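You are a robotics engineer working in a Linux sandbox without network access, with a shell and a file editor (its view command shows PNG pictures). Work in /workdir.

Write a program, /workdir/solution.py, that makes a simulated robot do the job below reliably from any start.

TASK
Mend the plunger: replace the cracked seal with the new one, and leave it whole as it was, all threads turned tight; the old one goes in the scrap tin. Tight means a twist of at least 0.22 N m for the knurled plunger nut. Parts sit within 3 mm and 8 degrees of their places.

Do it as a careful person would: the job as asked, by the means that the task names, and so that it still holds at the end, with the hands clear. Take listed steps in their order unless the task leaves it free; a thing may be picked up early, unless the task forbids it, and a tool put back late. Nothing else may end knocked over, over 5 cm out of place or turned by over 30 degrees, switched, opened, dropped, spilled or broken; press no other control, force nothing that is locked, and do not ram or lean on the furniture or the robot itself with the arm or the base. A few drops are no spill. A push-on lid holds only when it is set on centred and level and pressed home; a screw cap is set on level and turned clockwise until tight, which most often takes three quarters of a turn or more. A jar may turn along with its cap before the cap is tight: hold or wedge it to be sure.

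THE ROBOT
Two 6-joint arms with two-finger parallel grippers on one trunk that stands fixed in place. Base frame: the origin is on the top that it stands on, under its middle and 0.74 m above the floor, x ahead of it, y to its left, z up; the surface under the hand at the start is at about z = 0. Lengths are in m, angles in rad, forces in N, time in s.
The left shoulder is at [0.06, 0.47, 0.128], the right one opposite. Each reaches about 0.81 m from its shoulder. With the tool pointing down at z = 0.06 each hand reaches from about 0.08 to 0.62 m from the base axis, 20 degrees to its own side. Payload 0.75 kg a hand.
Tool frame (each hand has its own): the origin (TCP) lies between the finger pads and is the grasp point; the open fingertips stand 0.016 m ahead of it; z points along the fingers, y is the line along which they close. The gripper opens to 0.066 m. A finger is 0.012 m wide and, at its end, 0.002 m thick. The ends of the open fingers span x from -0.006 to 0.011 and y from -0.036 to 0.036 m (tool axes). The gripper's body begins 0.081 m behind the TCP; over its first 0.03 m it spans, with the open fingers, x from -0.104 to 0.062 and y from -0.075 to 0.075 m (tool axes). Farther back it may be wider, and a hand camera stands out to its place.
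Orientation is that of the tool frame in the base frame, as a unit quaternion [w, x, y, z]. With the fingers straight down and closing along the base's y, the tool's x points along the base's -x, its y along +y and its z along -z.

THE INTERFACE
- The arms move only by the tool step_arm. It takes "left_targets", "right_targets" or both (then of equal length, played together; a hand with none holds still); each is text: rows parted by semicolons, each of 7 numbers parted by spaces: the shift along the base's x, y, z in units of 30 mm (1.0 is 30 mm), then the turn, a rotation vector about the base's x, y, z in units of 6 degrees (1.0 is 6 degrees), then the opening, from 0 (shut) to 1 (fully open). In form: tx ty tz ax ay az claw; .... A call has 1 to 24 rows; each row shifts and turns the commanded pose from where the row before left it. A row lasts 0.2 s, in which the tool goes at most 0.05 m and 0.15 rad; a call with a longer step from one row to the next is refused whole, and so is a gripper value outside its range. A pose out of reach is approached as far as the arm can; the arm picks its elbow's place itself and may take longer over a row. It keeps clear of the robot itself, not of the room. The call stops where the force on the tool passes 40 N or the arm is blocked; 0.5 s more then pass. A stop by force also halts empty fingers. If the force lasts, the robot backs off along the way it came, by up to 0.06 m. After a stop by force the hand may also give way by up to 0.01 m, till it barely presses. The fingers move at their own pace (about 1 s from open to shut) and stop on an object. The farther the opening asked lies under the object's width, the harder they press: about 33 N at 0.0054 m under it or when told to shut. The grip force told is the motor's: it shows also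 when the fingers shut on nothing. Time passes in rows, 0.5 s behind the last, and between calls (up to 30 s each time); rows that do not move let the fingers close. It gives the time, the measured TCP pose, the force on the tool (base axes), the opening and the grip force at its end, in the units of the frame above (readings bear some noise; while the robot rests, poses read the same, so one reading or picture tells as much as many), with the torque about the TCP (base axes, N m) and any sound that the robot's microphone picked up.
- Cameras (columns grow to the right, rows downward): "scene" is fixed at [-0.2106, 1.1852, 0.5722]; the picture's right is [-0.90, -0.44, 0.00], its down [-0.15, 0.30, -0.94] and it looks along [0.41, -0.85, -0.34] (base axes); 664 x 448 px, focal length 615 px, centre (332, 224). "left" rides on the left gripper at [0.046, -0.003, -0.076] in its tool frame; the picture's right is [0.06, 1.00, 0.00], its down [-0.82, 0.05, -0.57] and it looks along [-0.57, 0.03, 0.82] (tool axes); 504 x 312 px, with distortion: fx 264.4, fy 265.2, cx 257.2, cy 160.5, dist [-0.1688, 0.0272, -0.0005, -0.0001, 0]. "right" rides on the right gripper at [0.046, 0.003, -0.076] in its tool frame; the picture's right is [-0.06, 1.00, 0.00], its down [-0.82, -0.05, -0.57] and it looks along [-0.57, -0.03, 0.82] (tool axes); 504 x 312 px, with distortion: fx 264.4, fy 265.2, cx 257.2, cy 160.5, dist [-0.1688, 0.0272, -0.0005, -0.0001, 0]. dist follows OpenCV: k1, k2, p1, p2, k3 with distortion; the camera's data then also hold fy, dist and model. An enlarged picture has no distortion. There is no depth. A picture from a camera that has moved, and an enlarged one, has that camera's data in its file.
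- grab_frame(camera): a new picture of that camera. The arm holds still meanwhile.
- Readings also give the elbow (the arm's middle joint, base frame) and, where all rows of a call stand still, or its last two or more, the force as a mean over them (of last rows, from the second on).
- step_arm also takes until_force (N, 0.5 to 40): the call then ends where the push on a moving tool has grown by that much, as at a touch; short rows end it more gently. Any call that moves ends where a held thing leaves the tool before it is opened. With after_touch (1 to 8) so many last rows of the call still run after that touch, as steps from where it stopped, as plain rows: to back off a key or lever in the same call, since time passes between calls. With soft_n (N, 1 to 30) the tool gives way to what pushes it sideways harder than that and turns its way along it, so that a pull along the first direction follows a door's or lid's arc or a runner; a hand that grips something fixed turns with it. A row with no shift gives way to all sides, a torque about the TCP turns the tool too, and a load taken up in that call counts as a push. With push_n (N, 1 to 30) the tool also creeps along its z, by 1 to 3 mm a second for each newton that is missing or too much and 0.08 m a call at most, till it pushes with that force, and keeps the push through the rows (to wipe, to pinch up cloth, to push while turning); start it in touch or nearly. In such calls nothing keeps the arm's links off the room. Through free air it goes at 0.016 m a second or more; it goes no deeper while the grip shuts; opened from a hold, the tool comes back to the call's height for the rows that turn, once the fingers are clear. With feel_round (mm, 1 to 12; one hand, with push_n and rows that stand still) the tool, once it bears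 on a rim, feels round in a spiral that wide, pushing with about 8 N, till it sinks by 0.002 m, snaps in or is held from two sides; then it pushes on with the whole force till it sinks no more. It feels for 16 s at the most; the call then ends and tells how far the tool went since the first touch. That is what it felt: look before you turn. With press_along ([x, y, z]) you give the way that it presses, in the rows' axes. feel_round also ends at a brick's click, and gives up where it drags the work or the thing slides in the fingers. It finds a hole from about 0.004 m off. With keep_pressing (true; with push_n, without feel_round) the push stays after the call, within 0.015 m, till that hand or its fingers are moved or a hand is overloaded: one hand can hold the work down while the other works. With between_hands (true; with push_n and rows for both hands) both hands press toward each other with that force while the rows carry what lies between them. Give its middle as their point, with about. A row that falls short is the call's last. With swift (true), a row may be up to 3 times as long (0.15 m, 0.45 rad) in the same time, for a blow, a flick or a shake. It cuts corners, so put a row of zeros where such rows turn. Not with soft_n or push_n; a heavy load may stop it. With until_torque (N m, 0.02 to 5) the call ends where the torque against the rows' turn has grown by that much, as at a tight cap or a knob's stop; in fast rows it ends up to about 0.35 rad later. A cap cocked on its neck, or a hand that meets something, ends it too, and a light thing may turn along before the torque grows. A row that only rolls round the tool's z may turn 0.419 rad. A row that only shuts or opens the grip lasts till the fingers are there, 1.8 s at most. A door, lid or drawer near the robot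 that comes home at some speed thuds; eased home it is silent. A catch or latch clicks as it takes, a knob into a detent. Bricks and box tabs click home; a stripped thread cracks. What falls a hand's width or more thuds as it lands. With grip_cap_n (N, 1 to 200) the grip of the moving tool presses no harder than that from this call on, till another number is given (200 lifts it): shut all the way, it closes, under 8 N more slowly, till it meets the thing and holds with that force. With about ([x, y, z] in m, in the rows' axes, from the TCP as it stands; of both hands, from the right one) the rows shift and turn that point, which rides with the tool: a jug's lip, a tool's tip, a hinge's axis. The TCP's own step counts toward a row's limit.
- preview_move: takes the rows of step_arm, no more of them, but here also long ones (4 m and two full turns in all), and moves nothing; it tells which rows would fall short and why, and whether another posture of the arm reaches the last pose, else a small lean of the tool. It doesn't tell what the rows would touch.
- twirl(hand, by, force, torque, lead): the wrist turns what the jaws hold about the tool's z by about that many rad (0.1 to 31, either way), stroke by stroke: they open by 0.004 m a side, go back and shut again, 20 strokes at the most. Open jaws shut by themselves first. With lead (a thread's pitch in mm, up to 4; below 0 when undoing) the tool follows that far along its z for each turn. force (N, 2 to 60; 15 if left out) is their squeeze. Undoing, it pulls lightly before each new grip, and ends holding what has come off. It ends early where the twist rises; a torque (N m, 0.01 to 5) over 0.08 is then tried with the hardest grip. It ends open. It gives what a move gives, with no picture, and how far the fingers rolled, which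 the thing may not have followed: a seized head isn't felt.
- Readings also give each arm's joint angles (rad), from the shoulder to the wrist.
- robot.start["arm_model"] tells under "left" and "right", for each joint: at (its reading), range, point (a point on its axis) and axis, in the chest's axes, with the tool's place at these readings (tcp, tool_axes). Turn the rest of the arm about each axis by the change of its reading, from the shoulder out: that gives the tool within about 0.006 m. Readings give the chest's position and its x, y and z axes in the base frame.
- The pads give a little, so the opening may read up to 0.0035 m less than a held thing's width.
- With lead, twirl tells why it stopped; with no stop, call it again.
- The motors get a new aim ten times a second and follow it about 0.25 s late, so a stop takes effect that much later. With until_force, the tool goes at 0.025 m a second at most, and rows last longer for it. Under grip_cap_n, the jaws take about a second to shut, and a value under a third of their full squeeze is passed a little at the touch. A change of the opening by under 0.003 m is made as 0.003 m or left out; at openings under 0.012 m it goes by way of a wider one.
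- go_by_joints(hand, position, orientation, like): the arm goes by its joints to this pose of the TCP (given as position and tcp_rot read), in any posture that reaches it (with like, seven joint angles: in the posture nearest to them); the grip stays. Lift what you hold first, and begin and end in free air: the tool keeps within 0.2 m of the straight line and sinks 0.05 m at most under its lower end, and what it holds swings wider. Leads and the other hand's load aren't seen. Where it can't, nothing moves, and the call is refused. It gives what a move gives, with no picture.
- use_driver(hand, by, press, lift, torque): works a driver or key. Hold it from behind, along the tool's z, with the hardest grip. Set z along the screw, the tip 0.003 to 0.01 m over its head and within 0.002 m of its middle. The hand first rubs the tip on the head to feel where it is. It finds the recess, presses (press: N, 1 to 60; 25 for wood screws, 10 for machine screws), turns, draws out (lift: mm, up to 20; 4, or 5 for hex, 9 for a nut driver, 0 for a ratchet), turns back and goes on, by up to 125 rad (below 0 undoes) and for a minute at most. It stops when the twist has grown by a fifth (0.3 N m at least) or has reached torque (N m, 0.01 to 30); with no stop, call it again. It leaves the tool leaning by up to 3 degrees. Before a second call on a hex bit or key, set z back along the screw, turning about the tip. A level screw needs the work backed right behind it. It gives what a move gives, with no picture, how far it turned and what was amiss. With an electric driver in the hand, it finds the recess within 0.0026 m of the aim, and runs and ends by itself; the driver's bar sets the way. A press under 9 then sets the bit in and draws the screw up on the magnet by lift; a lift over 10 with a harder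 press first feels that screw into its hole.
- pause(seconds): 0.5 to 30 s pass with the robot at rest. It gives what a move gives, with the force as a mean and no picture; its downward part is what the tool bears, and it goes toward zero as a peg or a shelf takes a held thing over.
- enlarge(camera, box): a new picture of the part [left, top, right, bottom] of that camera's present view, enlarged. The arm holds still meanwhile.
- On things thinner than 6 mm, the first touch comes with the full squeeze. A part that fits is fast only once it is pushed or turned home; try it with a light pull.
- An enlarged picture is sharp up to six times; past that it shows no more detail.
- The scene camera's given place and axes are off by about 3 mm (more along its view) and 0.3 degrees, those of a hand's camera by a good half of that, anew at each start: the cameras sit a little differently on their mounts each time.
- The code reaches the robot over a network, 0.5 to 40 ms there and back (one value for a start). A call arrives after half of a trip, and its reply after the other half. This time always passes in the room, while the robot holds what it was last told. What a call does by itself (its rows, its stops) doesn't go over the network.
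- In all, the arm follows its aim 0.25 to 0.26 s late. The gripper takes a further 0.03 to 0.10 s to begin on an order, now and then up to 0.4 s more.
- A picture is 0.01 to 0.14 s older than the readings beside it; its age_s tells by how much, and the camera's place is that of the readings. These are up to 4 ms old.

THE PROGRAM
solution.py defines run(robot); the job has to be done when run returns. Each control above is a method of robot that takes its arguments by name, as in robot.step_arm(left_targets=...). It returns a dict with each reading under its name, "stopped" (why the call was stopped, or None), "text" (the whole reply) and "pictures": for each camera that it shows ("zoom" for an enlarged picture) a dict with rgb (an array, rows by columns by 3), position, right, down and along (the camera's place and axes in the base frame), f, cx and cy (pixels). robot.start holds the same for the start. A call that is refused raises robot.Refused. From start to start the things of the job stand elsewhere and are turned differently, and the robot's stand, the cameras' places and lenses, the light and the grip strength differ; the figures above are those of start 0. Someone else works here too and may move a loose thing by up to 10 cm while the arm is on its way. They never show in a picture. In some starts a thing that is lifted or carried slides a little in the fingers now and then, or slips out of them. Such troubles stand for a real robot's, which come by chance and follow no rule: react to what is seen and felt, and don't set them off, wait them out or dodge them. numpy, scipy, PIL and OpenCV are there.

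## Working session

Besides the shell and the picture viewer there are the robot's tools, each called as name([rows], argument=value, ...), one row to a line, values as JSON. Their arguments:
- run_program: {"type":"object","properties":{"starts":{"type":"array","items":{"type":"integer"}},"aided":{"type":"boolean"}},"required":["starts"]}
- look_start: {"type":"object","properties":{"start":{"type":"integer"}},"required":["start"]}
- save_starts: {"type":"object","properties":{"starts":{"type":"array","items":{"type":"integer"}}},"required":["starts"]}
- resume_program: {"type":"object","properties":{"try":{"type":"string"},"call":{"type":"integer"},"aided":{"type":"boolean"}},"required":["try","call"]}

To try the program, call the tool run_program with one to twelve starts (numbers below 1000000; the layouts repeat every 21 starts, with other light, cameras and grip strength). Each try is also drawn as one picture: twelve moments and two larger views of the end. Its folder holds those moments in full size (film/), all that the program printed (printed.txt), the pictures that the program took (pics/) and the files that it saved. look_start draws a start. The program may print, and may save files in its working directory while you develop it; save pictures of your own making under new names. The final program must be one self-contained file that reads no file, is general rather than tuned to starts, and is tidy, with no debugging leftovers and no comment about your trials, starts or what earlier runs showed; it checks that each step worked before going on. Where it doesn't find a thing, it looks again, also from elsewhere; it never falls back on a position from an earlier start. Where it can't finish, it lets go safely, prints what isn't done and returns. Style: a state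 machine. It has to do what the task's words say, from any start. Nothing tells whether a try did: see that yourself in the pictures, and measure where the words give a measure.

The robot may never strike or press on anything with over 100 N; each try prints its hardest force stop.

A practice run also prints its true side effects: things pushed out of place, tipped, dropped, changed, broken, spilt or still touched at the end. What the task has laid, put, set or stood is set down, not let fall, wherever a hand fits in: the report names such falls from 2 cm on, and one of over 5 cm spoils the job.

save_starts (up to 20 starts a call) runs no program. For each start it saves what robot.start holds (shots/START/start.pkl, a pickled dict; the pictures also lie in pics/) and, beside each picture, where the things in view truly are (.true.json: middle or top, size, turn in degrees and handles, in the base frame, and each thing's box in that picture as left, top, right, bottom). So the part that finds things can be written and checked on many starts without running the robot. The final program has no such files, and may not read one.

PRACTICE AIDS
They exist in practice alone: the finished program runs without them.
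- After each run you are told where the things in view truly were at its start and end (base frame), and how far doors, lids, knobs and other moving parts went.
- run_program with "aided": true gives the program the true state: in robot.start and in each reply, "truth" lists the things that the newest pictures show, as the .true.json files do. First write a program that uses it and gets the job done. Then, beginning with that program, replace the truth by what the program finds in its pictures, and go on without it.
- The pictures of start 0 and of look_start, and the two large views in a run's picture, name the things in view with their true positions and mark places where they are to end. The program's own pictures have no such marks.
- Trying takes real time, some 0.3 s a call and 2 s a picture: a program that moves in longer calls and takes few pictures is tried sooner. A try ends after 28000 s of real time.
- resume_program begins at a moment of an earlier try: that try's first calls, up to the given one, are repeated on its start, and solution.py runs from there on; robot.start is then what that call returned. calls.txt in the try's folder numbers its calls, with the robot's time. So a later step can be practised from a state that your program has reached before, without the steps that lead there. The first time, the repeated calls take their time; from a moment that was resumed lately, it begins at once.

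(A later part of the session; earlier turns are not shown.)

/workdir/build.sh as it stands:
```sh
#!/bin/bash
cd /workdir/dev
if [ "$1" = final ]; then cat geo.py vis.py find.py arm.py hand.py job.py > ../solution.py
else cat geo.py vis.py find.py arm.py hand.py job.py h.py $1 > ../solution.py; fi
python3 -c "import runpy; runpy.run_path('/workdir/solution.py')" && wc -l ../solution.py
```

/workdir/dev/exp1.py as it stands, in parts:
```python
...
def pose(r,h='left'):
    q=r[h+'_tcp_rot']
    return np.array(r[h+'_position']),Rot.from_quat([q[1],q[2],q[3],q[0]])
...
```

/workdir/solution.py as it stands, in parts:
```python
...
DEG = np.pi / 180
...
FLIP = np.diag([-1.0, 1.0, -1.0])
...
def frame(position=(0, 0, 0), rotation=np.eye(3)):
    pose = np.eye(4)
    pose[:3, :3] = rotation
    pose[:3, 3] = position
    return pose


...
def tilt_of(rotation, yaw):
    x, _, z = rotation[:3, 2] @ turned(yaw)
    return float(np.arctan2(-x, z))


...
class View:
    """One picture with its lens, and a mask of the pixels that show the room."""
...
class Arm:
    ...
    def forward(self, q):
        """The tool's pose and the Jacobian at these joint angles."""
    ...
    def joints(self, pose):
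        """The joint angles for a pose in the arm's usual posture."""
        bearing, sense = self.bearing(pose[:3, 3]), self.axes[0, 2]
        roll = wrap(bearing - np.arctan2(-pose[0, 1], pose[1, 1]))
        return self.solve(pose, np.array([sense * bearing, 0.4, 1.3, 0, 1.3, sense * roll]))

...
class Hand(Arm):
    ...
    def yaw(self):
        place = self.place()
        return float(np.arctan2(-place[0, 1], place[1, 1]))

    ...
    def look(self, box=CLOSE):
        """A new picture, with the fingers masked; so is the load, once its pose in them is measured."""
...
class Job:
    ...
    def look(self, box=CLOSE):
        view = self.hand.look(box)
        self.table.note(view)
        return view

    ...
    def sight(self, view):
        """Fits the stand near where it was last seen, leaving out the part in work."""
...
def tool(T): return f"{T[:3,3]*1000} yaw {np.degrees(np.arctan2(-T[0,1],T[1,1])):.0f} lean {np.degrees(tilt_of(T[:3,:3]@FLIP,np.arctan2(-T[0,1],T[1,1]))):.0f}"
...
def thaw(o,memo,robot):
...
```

```bash
cd /workdir && sed -n '/THREAD_ON spacer/,$p' runs/052_start278115/out.txt | grep -v settle | cut -c1-190
```

```text
[179 244s] THREAD_ON spacer
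[181 246s]    hold True [ 3.1  0.1 29.7] p-0.1 s0.90/154 gap 0.0388
[181 246s]    sight True s0.93/244 [381.  122.3] rise 1.2 [-0.2  0.4 -0. ] foot [ -1.2  -0.1 141.9]  stand[381, 123, 65] spacer[380, 122, 153]
[188 251s]    hold True [ 3.1  0.2 29.7] p0.0 s0.89/155 gap 0.0388
[188 251s]    sight True s0.93/235 [381.  122.2] rise 1.2 [-0.2  0.4 -0. ] foot [  0.2  -0.  133.1]  stand[381, 123, 65] spacer[382, 122, 144]t1/-96.0
[190 253s]    slip_over True [  0.2   0.4 121. ] [ 2.2 24.9  2.8 -3.  -2.7  0. ]
[191 255s]    release spacer [381.2 122.8  61.8] t1/135 lead [ 2.2 31.   5.6 -3.  -6.6  0. ]
[195 258s]    sight True s0.91/344 [381.1 122. ] rise 0.5 [-0.2  0.4 -0. ]  stand[381, 123, 65]
[195 258s]    on_rod spacer True [ 0.4  0.1 61.5] s0.94/103
[195 258s] FETCH upper seal
[198 262s]    locate upper seal True [155.  102.9   0.4] t0/-92 m0.89 seal[381, 122, 64] seal[156, 103, 8] d seal[206, -5, 8]
[201 267s]    take upper seal [ 2.   0.  17.2] p-0 0.0486 32.8
[203 268s]    hold True [ 2.1  0.2 17.3] p-0.4 s0.88/217 gap 0.0486
[203 268s] THREAD_ON upper seal
[205 271s]    hold True [ 2.   0.2 17.3] p-0.2 s0.82/217 gap 0.0486
[205 271s]    sight True s0.89/255 [381.4 122.2] rise 1.6 [-0.3  0.4 -0. ] foot [ -2.   -0.5 145.9]  stand[381, 123, 65] seal[381, 122, 64] seal[379, 122, 152] d seal[206, -5, 8]
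[212 276s]    hold True [ 2.   0.2 17.4] p-0.3 s0.82/217 gap 0.0486
[212 276s]    sight True s0.90/240 [381.1 122.3] rise 1.2 [-0.3  0.4 -0. ] foot [ -0.   -0.2 134.3]  stand[381, 123, 65] seal[381, 122, 64] seal[381, 122, 141]t1/-127.0 d seal[206, -5, 8]
[219 280s]    hold True [ 2.   0.2 17.4] p-0.2 s0.81/217 gap 0.0486
[219 280s]    sight True s0.91/241 [381.4 122.4] rise 1.2 [-0.3  0.4 -0. ] foot [  0.1   0.3 133.6]  stand[381, 123, 65] seal[381, 122, 64] seal[382, 123, 140] d seal[206, -5, 8]
[230 288s]    hold True [ 2.   0.2 17.4] p-0.2 s0.80/217 gap 0.0486
[230 288s]    sight True s0.90/239 [381.4 122.2] rise 1.3 [-0.3  0.3 -0. ] foot [ -0.1   0.7 135.2]  stand[381, 123, 65] seal[381, 122, 64] seal[381, 123, 142] d seal[206, -5, 8]
[235 290s]    hold True [ 2.   0.2 17.4] p-0.3 s0.82/217 gap 0.0486
[235 290s]    sight True s0.90/237 [381.2 122.1] rise 1.5 [-0.3  0.3 -0. ] foot [  0.7   0.5 133.8]  stand[381, 123, 65] seal[381, 122, 64] seal[382, 123, 140]t1/-127.0 d seal[206, -5, 8]
[245 297s]    hold True [ 2.   0.2 17.3] p-0.3 s0.80/217 gap 0.0486
[245 297s]    sight True s0.88/248 [381.3 122. ] rise 1.2 [-0.3  0.3 -0. ] foot [  0.5   0.  134.5]  stand[381, 123, 65] seal[381, 122, 64] seal[382, 123, 141]t1/-127.0 d seal[206, -5, 8]
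[254 303s]    hold True [ 2.   0.2 17.3] p-0.2 s0.81/217 gap 0.0486
[254 303s]    sight True s0.90/242 [381.2 122.3] rise 1.1 [-0.3  0.4 -0. ] foot [  0.    0.4 134.5]  stand[381, 123, 65] seal[381, 122, 64] seal[382, 123, 141]t1/-127.0 d seal[206, -5, 8]
[254 303s] CAPPED
```

```bash
cd /workdir && ./build.sh >/dev/null && cp solution.py /tmp/sol_h.py && ./build.sh final >/dev/null && cat runs/048_start278115/pics/292_zoom.json | tr -d '\n ' | cut -c1-500; echo; cat > /tmp/off.py <<'EOF'
import sys,json,pickle,cv2,numpy as np
sys.path.insert(0,'/tmp'); import sol_h as S
from sol_h import *
start=pickle.load(open('/workdir/runs/052_start278115/start.pkl','rb'))
class R:
    Refused=Exception
    def enlarge(s,**k): return {'pictures':{'zoom':s.pic}}
r=R(); r.start=start
name,fz=pickle.loads(pickle.load(open('/workdir/runs/052_start278115/ck.pkl','rb'))[203]); job=thaw(fz,{},r); h=job.hand
for n in (260,270,283,292,301,309,318,326,334,345,351):
    try: p=json.load(open(f'/workdir/runs/048_start278115/pics/{n}_zoom.json'))
    except FileNotFoundError: continue
    p['rgb']=cv2.imread(f'/workdir/runs/048_start278115/pics/{n}_zoom.png')[...,::-1]; r.pic=DEV['pic']=p
    v=View(p); tool=v.pose@h.given; h.q=h.joints(tool); h.pose=frame(tool[:3,3],h.forward(h.q)[0][:3,:3]); 
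    view=h.look(); job.sight(view)
    print(n,'read',(tool[:3,3]*1000).round(1),'lean',round(tilt_of(tool[:3,:3]@FLIP,h.yaw())/DEG,1),h.q.round(3)); print('    ',OUT[-2][8:]); print('    ',OUT[-1][8:])
EOF
python3 /tmp/off.py
```

```text
{"position":[0.349,0.1548,0.2277],"right":[0.6922,0.7216,-0.0135],"down":[0.5799,-0.5448,0.6058],"along":[0.4298,-0.4272,-0.7955],"f":371.9,"cx":256.0,"cy":262.7,"age_s":0.04}

260 read [380.6 122.1 158.2] lean 0.1 [ 0.8  0.4  1.2  0.   1.5 -0. ]
       hold True [ 2.3  0.2 18.6] p-0.6 s0.83/217 gap 0.0486
       sight True s0.86/228 [381.8 122.4] rise 1.6 [-0.4  0.3 -0. ] foot [ -2.6   1.6 141.2] 
270 read [383.2 120.7 151.4] lean 1.1 [ 0.8  0.4  1.3  0.   1.5 -0. ]
       hold True [ 2.3  0.2 18.6] p-0.6 s0.82/217 gap 0.0486
       sight True s0.88/240 [382.1 121.6] rise 1.3 [-0.4  0.  -0. ] foot [ -0.2   0.6 134. ] 
283 read [382.7 119.  149.9] lean 0.6 [ 0.8  0.4  1.2  0.   1.5 -0. ]
       hold True [ 2.4  0.2 18.7] p-1.5 s0.83/216 gap 0.0486
       sight True s0.91/242 [382.1 121.7] rise 1.2 [-0.5 -0.  -0. ] foot [ -0.8  -1.1 132.3] 
292 read [384.  119.9 153.5] lean 2.2 [ 0.8  0.4  1.3  0.   1.4 -0. ]
       hold True [ 2.5  0.2 18.6] p-1.7 s0.84/217 gap 0.0486
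       sight True s0.90/256 [382.5 121.4] rise 1.6 [-0.4 -0.1 -0. ] foot [  0.5  -0.  136.4] 
301 read [384.  119.2 151.1] lean 1.6 [ 0.8  0.4  1.3  0.   1.4 -0. ]
       hold True [ 2.6  0.2 18.6] p-2.7 s0.81/215 gap 0.0486
       sight True s0.89/252 [382.4 121.1] rise 1.0 [-0.5 -0.1 -0. ] foot [  0.3  -0.3 133.4] 
309 read [384.2 119.8 150.7] lean 2.7 [0.8 0.4 1.3 0.  1.4 0. ]
       hold True [ 2.6  0.2 18.5] p-2.8 s0.80/215 gap 0.0486
       sight True s0.92/261 [382.5 121.7] rise 1.6 [-0.5 -0.1 -0. ] foot [  0.7  -0.5 133.7] 
318 read [383.5 120.8 150.2] lean 2.5 [ 0.8  0.4  1.3  0.   1.4 -0. ]
       hold True [ 2.8  0.2 18.6] p-5.4 s0.85/214 gap 0.0486
       sight True s0.89/255 [382.2 121.3] rise 1.1 [-0.5 -0.1 -0. ] foot [  0.1   1.  132.5] 
326 read [382.4 119.8 152.3] lean 5.4 [ 0.8  0.4  1.3  0.   1.4 -0. ]
       hold True [ 2.9  0.2 18.6] p-5.6 s0.86/214 gap 0.0486
       sight True s0.86/273 [382.4 121.3] rise 0.5 [-0.6 -0.2 -0. ] foot [ -0.5  -0.5 134. ] 
334 read [383.1 120.1 152.1] lean 4.8 [0.8 0.4 1.3 0.  1.4 0. ]
       hold True [ 3.   0.2 18.5] p-6.2 s0.86/214 gap 0.0486
       sight True s0.87/273 [382.3 121.3] rise 0.8 [-0.6 -0.2 -0. ] foot [  0.1  -0.1 134.2] 
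345 read [381.7 119.6 165.7] lean 6.5 [0.8 0.3 1.3 0.  1.4 0. ]
       hold True [ 3.   0.2 18.6] p-6.6 s0.92/212 gap 0.0486
       sight True s0.84/291 [382.4 120.9] rise 0.7 [-0.6 -0.2 -0. ] foot [ -1.1  -0.5 147.5] 
351 read [382.9 120.2 152. ] lean 6.6 [ 0.8  0.3  1.4 -0.   1.3  0. ]
       hold True [ 3.1  0.2 18.5] p-6.7 s0.87/212 gap 0.0486
       sight True s0.86/279 [382.4 121.3] rise 0.5 [-0.7 -0.2 -0. ] foot [  0.3  -0.1 133.8] 
```

```bash
cd /workdir && cmp solution.py keep/sol_038_final.py && echo same && wc solution.py && ls keep | tail -5 && grep -n "def slip_over" -A75 solution.py
```

```text
same
 1783 10529 86003 solution.py
sol_022_final.py
sol_023_final.py
sol_025_final.py
sol_034_final.py
sol_038_final.py
1708:    def slip_over(self):
1709-        hand = self.hand
1710-        for depth in (7 * MM, 11 * MM):
1711-            hand.go(hand.carrying(self.on_axis(ROD_TOP - depth)), pace=0.004, free=False)
1712-            if self.foot()[2] < ROD_TOP - 4 * MM:
1713-                return True
1714-        return False
1715-
1716-    def start_nut(self):
1717-        """Sets the nut on the rod's end and gives it the first turn without letting go.
1718-
1719-        A push then tells whether the thread has taken it: upside down, it just slides on.
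1720-        """
1721-        hand = self.hand
1722-
1723-        def at(height):
1724-            return hand.carrying(self.on_axis(height, yaw=hand.yaw()))
1725-
1726-        hand.roll(SWING)
1727-        self.sight(self.look())
1728-        self.reach_for(at(ROD_TOP + 3 * MM), 0.5 * MM)
1729-        hand.go(at(NUT_FREE - 3 * MM), pace=0.004, free=False)
1730-        self.stack.append(self.nut)
1731-        stopped = hand.roll(-SWING, 0.3, until_torque=0.15)["stopped"]
1732-        touching = at(NUT_FREE - 3 * MM)
1733-        hand.go(frame(UP * -6 * MM) @ touching, pace=0.004, free=False)
1734-        seen = self.sight(self.look())
1735-        off = self.foot() - self.on_axis(NUT_FREE)[:3, 3]
1736-        slid = seen and off[2] < -5.5 * MM
1737-        straight = np.linalg.norm(off[:2]) < 1.8 * MM and abs((hand.place() @ hand.hold)[2, 2]) > np.cos(8 * DEG)
1738-        taken = seen and straight and not slid and not stopped and off[2] < 0.6 * MM
1739-        if not taken:
1740-            hand.go(touching, pace=0.004, free=False)
1741-            hand.roll(SWING)
1742-        self.stack.pop()
1743-        if slid:
1744-            hand.hold = NUT.inverted(hand.hold)
1745-            raise Setback("the nut is upside down")
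1746-        return taken
1747-
1748-    def take_nut(self, angle):
1749-        """With open jaws, turns the wrist to this angle; then grips the nut on the wrist's axis."""
1750-        hand, nut = self.hand, self.nut
1751-        hand.grip(nut.neck[1] + 16 * MM)
1752-        hand.roll(angle)
1753-        view = self.look()
1754-        if not (self.sight(view) and self.on_rod(view, nut)):
1755-            raise Setback("the nut does not show on the rod")
1756-        self.reach_for(around(nut.pose[:3, 3], attitude(hand.yaw()), np.array([0.5, 0, 13.5]) * MM), 0.9 * MM)
1757-        hand.take(nut)
1758-
1759-    def nut_comes_off(self):
1760-        """Lifts the nut a little and sees whether the stand has stayed behind."""
1761-        hand = self.hand
1762-        height, rise = hand.place()[2, 3], hand.rise
1763-        hand.lift(height + 0.012, pace=0.006, free=False)
1764-        if self.sight(self.look()) and self.foot()[2] > self.nut.height + 4 * MM:
1765-            hand.lift(ROD_TOP + 0.04, pace=0.01)
1766-            return True
1767-        hand.rise = rise
1768-        hand.lift(height, pace=0.006, free=False)
1769-        return False
1770-
1771-    def pull_tight(self):
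1772-        """Turns on till the twist reads tight, or has long been near that with the fingers sliding."""
1773-        hand, twist, strain = self.hand, 0.0, 0.0
1774-        while hand.aim[5] > 0.01 - SWING and twist < TIGHT and strain < 0.8:
1775-            twist = hand.roll(hand.aim[5] - (0.04 if twist > BEARS else 0.18))[hand.name + "_wrist_torque"][2]
1776-            strain += max(0, twist - STRAINS)
1777-        hand.roll(hand.q[5])
1778-        return twist >= TIGHT or strain >= 0.8
1779-
1780-
1781-def run(robot):
1782-    job = Job(robot)
1783-    job.run(job.survey)
```

```bash
cd /workdir && sed -n 1,330p solution.py
```

```text
"""Mends the plunger: replaces its cracked seal with the new one and puts the cracked one in the scrap tin.

The left hand unscrews the nut, lifts the rings off the rod one by one and stands them on bare table.
It then threads the new seal and the kept rings back on in their order and turns the nut tight.
The right hand takes the cracked seal to the tin.

Things are found by fitting models of their edges to the hand cameras' pictures. The stand, which
is upright on the table, also shows how far the tool's true pose lies from the arm's readings.
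Job is the state machine; a step that fails raises Setback, after which it takes stock and goes on.
"""

import itertools

import cv2
import numpy as np
from scipy.ndimage import maximum_filter1d
from scipy.spatial.transform import Rotation

MM = 0.001
DEG = np.pi / 180
UP = np.array([0.0, 0.0, 1.0])
FLIP = np.diag([-1.0, 1.0, -1.0])


# ---------------------------------------------------------------- frames

def rot(vector):
    return cv2.Rodrigues(np.asarray(vector, float))[0]


def rotvec(matrix):
    return Rotation.from_matrix(matrix).as_rotvec()


def frame(position=(0, 0, 0), rotation=np.eye(3)):
    pose = np.eye(4)
    pose[:3, :3] = rotation
    pose[:3, 3] = position
    return pose


def inv(pose):
    return frame(-pose[:3, :3].T @ pose[:3, 3], pose[:3, :3].T)


def apply(pose, points):
    return np.asarray(points, float) @ pose[:3, :3].T + pose[:3, 3]


def unit(vector):
    vector = np.asarray(vector, float)
    return vector / (np.linalg.norm(vector, axis=-1, keepdims=True) + 1e-12)


def swing(start, end):
    """The shortest rotation that takes one direction to another."""
    axis = np.cross(unit(start), unit(end))
    return rot(unit(axis) * np.arctan2(np.linalg.norm(axis), unit(start) @ unit(end)))


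def apart(first, second):
    """The distance and the angle between two poses."""
    return np.linalg.norm((first - second)[:3, 3]), np.linalg.norm(rotvec(first[:3, :3] @ second[:3, :3].T))


def wrap(angle):
    return (angle + np.pi) % (2 * np.pi) - np.pi


def turned(yaw, tilt=0.0):
    """A rotation that tips the z axis back by tilt, as seen by one who faces along yaw."""
    return rot(UP * yaw) @ rot([0, -tilt, 0])


def tilt_of(rotation, yaw):
    x, _, z = rotation[:3, 2] @ turned(yaw)
    return float(np.arctan2(-x, z))


def attitude(yaw=0.0, lean=0.0):
    """The tool's rotation with the camera facing along yaw, and the fingers down or leaning that way."""
    return turned(yaw, lean) @ FLIP


# ---------------------------------------------------------------- shapes

def circle(radius, z, count=12):
    turns = np.linspace(0, 2 * np.pi, count, endpoint=False)
    return np.c_[radius * np.cos(turns), radius * np.sin(turns), np.full(count, z)]


class Shape:
    """Edges and solids of a thing in its own frame (given in mm; z up from its foot).

    A mirrored shape looks the same upside down; on its side it lies at the tilt given as lying.
    """

    def __init__(self, rings=(), circles=(), sides=(), lines=(), mirrored=False, lying=90 * DEG):
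        self.rings = np.array(rings, float).reshape(-1, 4) * MM
        self.circles = np.array(circles, float).reshape(-1, 2) * MM
        self.sides = np.array(sides, float).reshape(-1, 3) * MM
        self.lines = np.array(lines, float).reshape(-1, 2, 3) * MM
        self.mirrored, self.lying = mirrored, lying

    def plus(self, other, height):
        both = Shape()
        both.rings = np.vstack([self.rings, other.rings + [0, 0, height, height]])
        both.circles = np.vstack([self.circles, other.circles + [0, height]])
        both.sides = np.vstack([self.sides, other.sides + [0, height, height]])
        both.lines = np.vstack([self.lines, other.lines + [0, 0, height]])
        return both

    def bulk(self):
        """The solids alone, a little enlarged: they hide what is behind them but have no edges."""
        return Shape(rings=self.rings / MM + [-1.4, 1.4, -1.4, 1.4])

    def radius(self):
        return float(self.circles[:, 0].max())

    def height(self):
        return float(self.circles[:, 1].max())

    def hull(self):
        return np.vstack([circle(radius * 1.02, z) for radius, z in self.circles])

    def core(self):
        """Points inside the solids."""
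        return np.vstack([circle(inner + (outer - inner) * out, low + (high - low) * up)
                          for inner, outer, low, high in self.rings for out in (0.3, 0.7) for up in (0.15, 0.85)])

    def spot(self, pose):
        """The point of the ground under the middle of the shape when it lies at this pose."""
        return np.r_[apply(pose, UP * self.height() / 2)[:2], apply(pose, self.hull())[:, 2].min()]

    def resting(self, spot, rotation):
        return frame(spot - self.spot(frame(rotation=rotation)), rotation)

    def inverted(self, pose):
        return pose @ frame(UP * self.height(), FLIP)

    def levelled(self, pose):
        """The pose laid flat about the shape's middle, if it is near that."""
        if abs(pose[2, 2]) < np.cos(14 * DEG):
            return pose
        middle = UP * self.height() / 2
        return frame(apply(pose, middle), swing(pose[:3, 2], UP * pose[2, 2]) @ pose[:3, :3]) @ frame(-middle)

    def attitudes(self, sight):
        """The rotations in which the shape can rest, where they differ and show its hole along this line of sight."""
        turn = 180 if self.mirrored else 360
        poses = [(0, 0)] + [(yaw, 20 * DEG) for yaw in range(0, 360, 60)]
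        poses += [(yaw, tilt + np.pi) for yaw, tilt in poses if not self.mirrored]
        poses += [(yaw, self.lying) for yaw in range(0, turn, 12)]
        rotations = [turned(yaw * DEG, tilt) for yaw, tilt in poses]
        return [rotation for rotation in rotations if abs(rotation[:, 2] @ unit(sight)) > 0.25]

    def edges(self, eye):
        """Points on the edges, their tangents and the number of the edge that each lies on."""
        points, tangents = [], []
        for radius, z in self.circles:
            points.append(circle(radius, z, int(16 + radius * 2000)))
            tangents.append(np.cross(UP, points[-1]) / radius)
        lines = list(self.lines)
        reach, bearing = np.hypot(eye[0], eye[1]), np.arctan2(eye[1], eye[0])
        for radius, low, high in self.sides:
            if reach > radius * 1.15:
                for a in bearing + np.array([-1, 1]) * np.arccos(radius / reach):
                    x, y = radius * np.cos(a), radius * np.sin(a)
                    lines.append(np.array([[x, y, low], [x, y, high]]))
        for start, end in lines:
            count = int(np.clip(np.linalg.norm(end - start) / 0.0025, 3, 40))
            points.append(start + np.outer((np.arange(count) + 0.5) / count, end - start))
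            tangents.append(np.tile(unit(end - start), (count, 1)))
        numbers = np.repeat(np.arange(len(points)), [len(p) for p in points])
        return np.vstack(points), np.vstack(tangents), numbers

    def hides(self, points, eye, grow=-0.4 * MM):
        """Which points lie behind the solids (rings: inner and outer radius, foot, top)."""
        ray = eye - points
        rise = np.where(np.abs(ray[:, 2]) < 1e-9, 1e-9, ray[:, 2])
        a = (ray[:, :2] ** 2).sum(1) + 1e-12
        b = (ray[:, :2] * points[:, :2]).sum(1)
        c = (points[:, :2] ** 2).sum(1)
        hidden = np.zeros(len(points), bool)
        for inner, outer, low, high in self.rings:
            ends = np.stack([low - grow - points[:, 2], high + grow - points[:, 2]]) / rise
            t0, t1 = np.maximum(ends.min(0), 0), np.minimum(ends.max(0), 1)
            nearest = np.clip(-b / a, t0, np.maximum(t0, t1))
            least, first, last = (a * t * t + 2 * b * t + c for t in (nearest, t0, t1))
            hidden |= ((t1 > t0) & (least < (outer + grow) ** 2)
                       & (np.maximum(first, last) > max(inner - grow, 0) ** 2 * (inner > 0)))
        return hidden


def square(half, z, gap):
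    ends = half - gap
    return ([[(-ends, s, z), (ends, s, z)] for s in (-half, half)]
            + [[(s, -ends, z), (s, ends, z)] for s in (-half, half)])


LABEL = ([[(-44, y, 15.6), (44, y, 15.6)] for y in (-45.2, -59.5)]
         + [[(x, -47, 15.6), (x, -58, 15.6)] for x in (-45.1, 45.1)])
STAND = Shape(rings=[(0, 23, 16, 34), (0, 16, 34, 48), (0, 21.5, 48.5, 55.5), (0, 7.7, 56, 128.3)],
              circles=[(21.7, 55.6), (21.7, 48.3), (6.7, 129), (23.1, 16)],
              sides=[(23.1, 17, 32), (7.8, 58, 108), (7.95, 113, 127)], lines=square(69.4, 13.6, 6) + LABEL)
SEAL = Shape(rings=[(8.3, 25, 0, 4), (22, 25.2, 3, 14)],
             circles=[(25.5, 15.3), (22.4, 14), (20.5, 4), (8.3, 4), (8.2, 0.3), (24.7, 0)])
SPACER = Shape(rings=[(8.3, 19.5, 0.4, 25.6)], sides=[(20, 2, 24)], mirrored=True,
               circles=[(20, 25.2), (20, 0.6), (9.1, 26), (9.1, 0), (8.3, 24.8), (8.3, 1.2)])
FOLLOWER = Shape(rings=[(8.3, 19.7, 0, 10), (8.3, 13.7, 10, 24.6)], sides=[(14, 12, 24), (20, 1, 9)],
                 circles=[(20, 9.7), (20, 0.3), (14, 24.5), (8.3, 25), (8.3, 1)], lying=112 * DEG)
NUT = Shape(rings=[(8.3, 16.4, 0.4, 15.6)], sides=[(16.8, 2, 14)], mirrored=True,
            circles=[(16.8, 15.5), (16.8, 0.4), (9.3, 16), (9.3, 0), (8.3, 14.6), (8.3, 1.4)])
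TIN = Shape(lines=square(64, 34.5, 14))


def finger_edges(gap):
    lines = []
    for side in (-1, 1):
        y = side * gap / 2 / MM
        lines += [[(8.2, y, 15.5), (-0.6, y, 15.5)], [(-1.5, y, 14), (-7.1, y, -16.5)],
                  [(9, y + side * 3, 14), (13, y + side * 13, -8.5)]]
    return Shape(lines=lines)


def finger_hull(gap, side):
    corners = np.array([(9, 0, 15.5), (-1.5, 0, 15.5), (9, 2.5, 15.5), (-1.5, 2.5, 15.5),
                        (-14, 0, -55), (18, 0, -55), (-14, 60, -55), (18, 32, -41), (18, 60, -55)]) * MM
    return (corners + [0, gap / 2, 0]) * [1, side, 1]


# ---------------------------------------------------------------- pictures

class View:
    """One picture with its lens, and a mask of the pixels that show the room."""

    def __init__(self, picture):
        self.rgb = np.asarray(picture["rgb"])
        self.height, self.width = self.rgb.shape[:2]
        self.focal = np.array([picture["f"], picture.get("fy", picture["f"])], float)
        self.centre = np.array([picture["cx"], picture["cy"]], float) - 0.5
        self.dist = np.array(picture.get("dist", np.zeros(5)), float)
        across, along = unit(picture["right"]), unit(picture["along"])
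        down = unit(np.cross(along, across))
        self.pose = frame(picture["position"], np.stack([np.cross(down, along), down, along], 1))
        self.smooth = cv2.GaussianBlur(self.rgb.astype(np.float32), (0, 0), 0.8)
        mix = np.array([[1 / 3, 1 / 3, 1 / 3], [1, -1, 0], [0.5, 0.5, -1]], np.float32)
        self.tones = (np.sqrt(self.smooth + 6) * 20) @ mix.T
        self.hues = np.log((self.smooth[..., [0, 2]] + 4) / (self.smooth[..., [1]] + 4))
        self.free = np.ones((self.height, self.width), np.uint8)
        self.eye = self.pose

    def pixels(self, points):
        """Pixels of points in the camera's frame."""
        depth = np.maximum(points[..., 2], 1e-3)
        x, y = points[..., 0] / depth, points[..., 1] / depth
        k1, k2, p1, p2, k3 = self.dist
        rr = np.minimum(x * x + y * y, 4.0)
        radial = 1 + rr * (k1 + rr * (k2 + rr * k3))
        bent = np.stack([x * radial + 2 * p1 * x * y + p2 * (rr + 2 * x * x),
                         y * radial + 2 * p2 * x * y + p1 * (rr + 2 * y * y)], -1)
        return bent * self.focal + self.centre

    def sample(self, image, pixels):
        pixels = np.clip(pixels, -1e4, 1e4).astype(np.float32)
        flat = pixels if pixels.ndim == 3 else pixels[None]
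        found = cv2.remap(image, flat, None, cv2.INTER_LINEAR, borderMode=cv2.BORDER_REPLICATE)
        return found if pixels.ndim == 3 else found[0]

    def contrast(self, pixels, directions):
        ahead, behind = (self.sample(self.tones, pixels + step * directions) for step in (1.5, -1.5))
        return np.linalg.norm(ahead - behind, axis=-1)

    def shows(self, pixels, margin=2):
        u, v = np.moveaxis(np.rint(np.clip(pixels, -1e4, 1e4)).astype(int), -1, 0)
        inside = (u >= margin) & (u < self.width - margin) & (v >= margin) & (v < self.height - margin)
        return inside & (self.free[np.clip(v, 0, self.height - 1), np.clip(u, 0, self.width - 1)] > 0)

    def box(self, point, size):
        """The part of the picture that shows a ball of this size (m) round a point of the room."""
        local = apply(inv(self.eye), point)
        whole = np.array([self.width, self.height])
        half = whole * min(0.5, size / 2 * self.focal[1] / local[2] / self.height)
        middle = np.clip(self.pixels(local), half, whole - half)
        return np.rint(np.r_[middle - half, middle + half]).astype(int).tolist()

    def cover(self, corners, margin):
        """Masks the convex body with these corners (camera's frame)."""
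        steps = np.linspace(0, 1, 6)[:, None, None, None]
        points = (corners[:, None] * steps + corners[None] * (1 - steps)).reshape(-1, 3)
        hull = cv2.convexHull(np.clip(self.pixels(points), -3000, 3000).astype(np.int32))
        cv2.fillConvexPoly(self.free, hull, 0)
        cv2.polylines(self.free, [hull], True, 0, int(2 * margin + 1))


class Fit:
    """A shape's pose in the camera's frame, fitted to the picture's edges.

    The pose given is the prior; spread holds its standard deviations: shifts along and
    turns about the shape's own axes, the turns being taken about the pivot.
    """

    def __init__(self, view, shape, pose, spread, reach, pivot=(0, 0, 0), screens=()):
        self.view, self.shape, self.screens = view, shape, screens
        self.prior, self.pivot = pose, np.asarray(pivot, float)
        self.spread = np.asarray(spread, float)
        self.change = np.zeros(6)
        fine = 1.5 + 0.002 * view.focal[0]
        for width in np.geomspace(max(reach, fine), fine, 5):
            self.step(width)
        self.pose = self.moved(self.change)

    def moved(self, change):
        turn = rot(change[3:])
        return self.prior @ frame(change[:3] + self.pivot - turn @ self.pivot, turn)

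    def step(self, width):
        view, pose = self.view, self.moved(self.change)
        points, pixels, normals, numbers = outline(view, self.shape, pose, self.screens)
        self.count, self.support, self.doubt = len(points), 0.0, self.spread
        if len(points) < 8:
            return
        offsets, strength = edge_peaks(view, pixels, normals, width * 1.6)
        rows, start = np.arange(len(points)), self.change.copy()

        def across(change):
            return ((view.pixels(apply(self.moved(change), points)) - pixels) * normals).sum(1)

        slopes = np.stack([across(start + e * 1e-5) for e in np.eye(6)], 1) / 1e-5 * self.spread
        for sigma in width * np.array([0.8, 0.6, 0.45, 0.35]):
```

```bash
cd /workdir && cat dev/hand.py
```

```text
# ---------------------------------------------------------------- one hand

TIP = 15.5 * MM
PAD = np.array([2.5, 0, 10.5]) * MM
CLOSE, WIDE = [100, 0, 410, 192], None


def tool_points(gap):
    """Points on the fingers, their tips first, and some millimetres outside the gripper's body and the wrist."""
    points = [(3.75 + across * (5.25 + 0.18 * back), side * (gap / 2 / MM + out * min(2.5 + 0.52 * back, 42)),
               TIP / MM - back) for back in (0, 8, 16, 26, 38, 52, 66, 80)
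              for across in (-1, 0, 1) for out in (0, 0.5, 1) for side in (-1, 1)]
    points += [(x, y, z) for x in np.linspace(-110, 68, 13) for y in np.linspace(-81, 81, 12) for z in (-75, -111)]
    points += [(x, y, z) for x in (-45, 0, 45) for y in (-45, 0, 45) for z in range(-140, -270, -40)]
    return np.array(points) * MM


def off_ground(pose, ground):
    """The tool's pose, raised till the fingertips are clear of the ground."""
    tips = apply(pose, [(-1.5 * MM, 0, TIP), (9 * MM, 0, TIP)])[:, 2].min()
    return frame(UP * max(0, ground + 4 * MM - tips)) @ pose


def around(point, rotation, pad=PAD):
    """The tool's pose with its pads either side of a point."""
    return frame(point - rotation @ pad, rotation)


class Hand(Arm):
    """An arm with its camera, its load, and what pictures have shown of the errors in its readings."""

    def __init__(self, robot, name, rest):
        super().__init__(robot, name)
        view = View(robot.start["pictures"][name])
        self.rest = np.array(rest)
        self.given = inv(view.pose) @ self.pose
        self.mount = Fit(view, finger_edges(self.gap), self.given, [3 * MM] * 3 + [0.002] * 3, 12).pose
        self.offsets, self.rise = np.zeros(6), 0.0
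        self.stand = self.load = self.hold = None
        self.hold_seen = True

    def send(self, aims, turn_most=0.145, **options):
        reply = super().send(aims, turn_most, **options)
        if self.load and not self.holds():
            raise Setback(f"the {self.load.name} is no longer in the fingers")
        return reply

    def place(self):
        """The tool's true pose."""
        return frame(self.pose[:3, 3] + UP * self.rise, self.forward(self.q + self.offsets)[0][:3, :3])

    def yaw(self):
        place = self.place()
        return float(np.arctan2(-place[0, 1], place[1, 1]))

    def reading(self, pose):
        """What the arm reads when its tool truly has this pose."""
        position = pose[:3, 3] - UP * self.rise
        q = self.joints(frame(position, pose[:3, :3]))
        error = self.forward(q + self.offsets)[0][:3, :3] @ self.forward(q)[0][:3, :3].T
        return frame(position, error.T @ pose[:3, :3])

    def learn(self, view, seen):
        """The stand is upright on the table: seeing it gives the tool's true tilt and height."""
        tool, stand = self.place(), view.eye @ seen
        level = swing(stand[:3, 2], UP)
        offset = level @ (stand[:3, 3] - tool[:3, 3])
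        self.offsets[3:] += np.linalg.solve(self.forward(self.q + self.offsets)[1][3:, 3:], rotvec(level))
        self.rise = -offset[2] - self.pose[2, 3]
        self.stand = frame((tool[:3, 3] + offset) * [1, 1, 0], level @ stand[:3, :3])
        view.eye = self.place() @ inv(self.mount)

    def look(self, box=CLOSE):
        """A new picture, with the fingers masked; so is the load, once its pose in them is measured."""
        if box is WIDE:
            view = View(self.robot.grab_frame(camera=self.name)["pictures"][self.name])
        else:
            view = View(self.robot.enlarge(camera=self.name, box=box)["pictures"]["zoom"])
        self.pose = frame((view.pose @ self.given)[:3, 3], self.pose[:3, :3])
        view.eye = self.place() @ inv(self.mount)
        for side in (-1, 1):
            view.cover(apply(self.mount, finger_hull(self.gap, side)), 0.008 * view.focal[0])
        if self.load:
            if not self.by_faces():
                self.inspect(view)
            view.cover(apply(self.mount @ self.hold, self.load.shape.hull()), 0.012 * view.focal[0])
        return view

    def inspect(self, view):
        """Measures how the load sits in the fingers."""
        pinch = UP * apply(inv(self.hold), PAD)[2]
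        pinched = apply(self.hold, pinch) * [1, 0, 1]
        spread = [3 * MM, 0.7 * MM, 3 * MM, 0.012, 0.06, 1e-5]
        for turns, least in (([0, -8, 8, -17, 17, -28, 28], 0.6), ([-40, 40, -55, 55, -70, 70, -90, 90], 0.7)):
            poses = [self.mount @ frame(pinched + deeper * UP, FLIP @ turned(0, self.pitch() + turn * DEG))
                     @ frame(-pinch) for turn in turns for deeper in (0, -4 * MM, 4 * MM)]
            fit = best_fit(view, self.load.shape, poses, spread, (0.005, 0.12), pinch)
            self.hold_seen = fit.support > least
            if self.hold_seen:
                self.hold = inv(self.mount) @ fit.pose
                return

    def by_faces(self):
        """Whether the load is pinched by its two faces instead of its rim."""
        return abs(self.hold[1, 2]) > 0.7

    def pitch(self):
        """The load's tilt when the fingers point straight down."""
        return -np.pi / 2 if self.by_faces() else tilt_of(FLIP @ self.hold[:3, :3], 0)

    def holds(self):
        return self.gap > 0.009

    def take(self, part):
        """Shuts the fingers on a part."""
        self.grip(0)
        self.hold, self.hold_seen = inv(self.place()) @ part.pose, True
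        widths = [part.shape.height()] if self.by_faces() else [part.neck[1], part.waist[1]]
        if all(abs(self.gap + 1.5 * MM - width) > 4 * MM for width in widths):
            raise Setback(f"the fingers missed the {part.name}")
        centred = UP * part.shape.height() / 2 * self.by_faces()
        rotation = FLIP @ turned(np.copysign(np.pi / 2, self.hold[1, 2]) * self.by_faces(), self.pitch())
        self.load, self.hold = part, frame(apply(self.hold, centred) * [1, 0, 1], rotation) @ frame(-centred)

    def release(self):
        self.load = None
        self.grip(self.gap + 11 * MM)

    def carrying(self, pose):
        """The tool's pose when the load has this one."""
        return pose @ inv(self.hold)

    def go(self, pose, **options):
        self.move(self.reading(pose), **options)

    def lift(self, height, **options):
        """Goes straight up or down till the tool's origin is at this height."""
        pose = self.pose.copy()
        pose[2, 3] = height - self.rise
        self.move(pose, **options)

    def points_of_tool(self):
        load = [apply(self.hold, self.load.shape.hull())] if self.load else []
        return np.vstack([tool_points(self.gap)] + load)

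    def travel(self, goal, clutter, **options):
        """Goes up, across by the joints as high as the things on the way call for, and down."""
        goal = self.reading(goal)
        if np.linalg.norm((goal - self.pose)[:2, 3]) < 0.012 and apart(goal, self.pose)[1] < 0.2:
            return self.move(goal, **options)
        change = self.joints(goal) - self.q
        count = int(max(np.linalg.norm((goal - self.pose)[:2, 3]) / 0.033, np.abs(change).max() / 0.14)) + 2
        way = self.q + np.outer(np.linspace(0, 1, count), change)
        stops = np.array([self.forward(q)[0] for q in way])
        places = [frame(stop[:3, 3] + UP * self.rise, self.forward(q + self.offsets)[0][:3, :3])
                  for stop, q in zip(stops, way)]
        heights = stops[:, 2, 3] + clutter.depths(places, self.points_of_tool(), 0.02, 0.035) + 0.014
        heights = np.maximum(maximum_filter1d(heights, 3), stops[:, 2, 3])
        stops[:, 2, 3] = np.minimum(np.maximum.accumulate(heights), np.maximum.accumulate(heights[::-1])[::-1])
        self.move(*stops, goal, **options)

    def face_ahead(self):
        """Unwinds the wrist till the camera looks away from the shoulder."""
        self.roll(0)
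```

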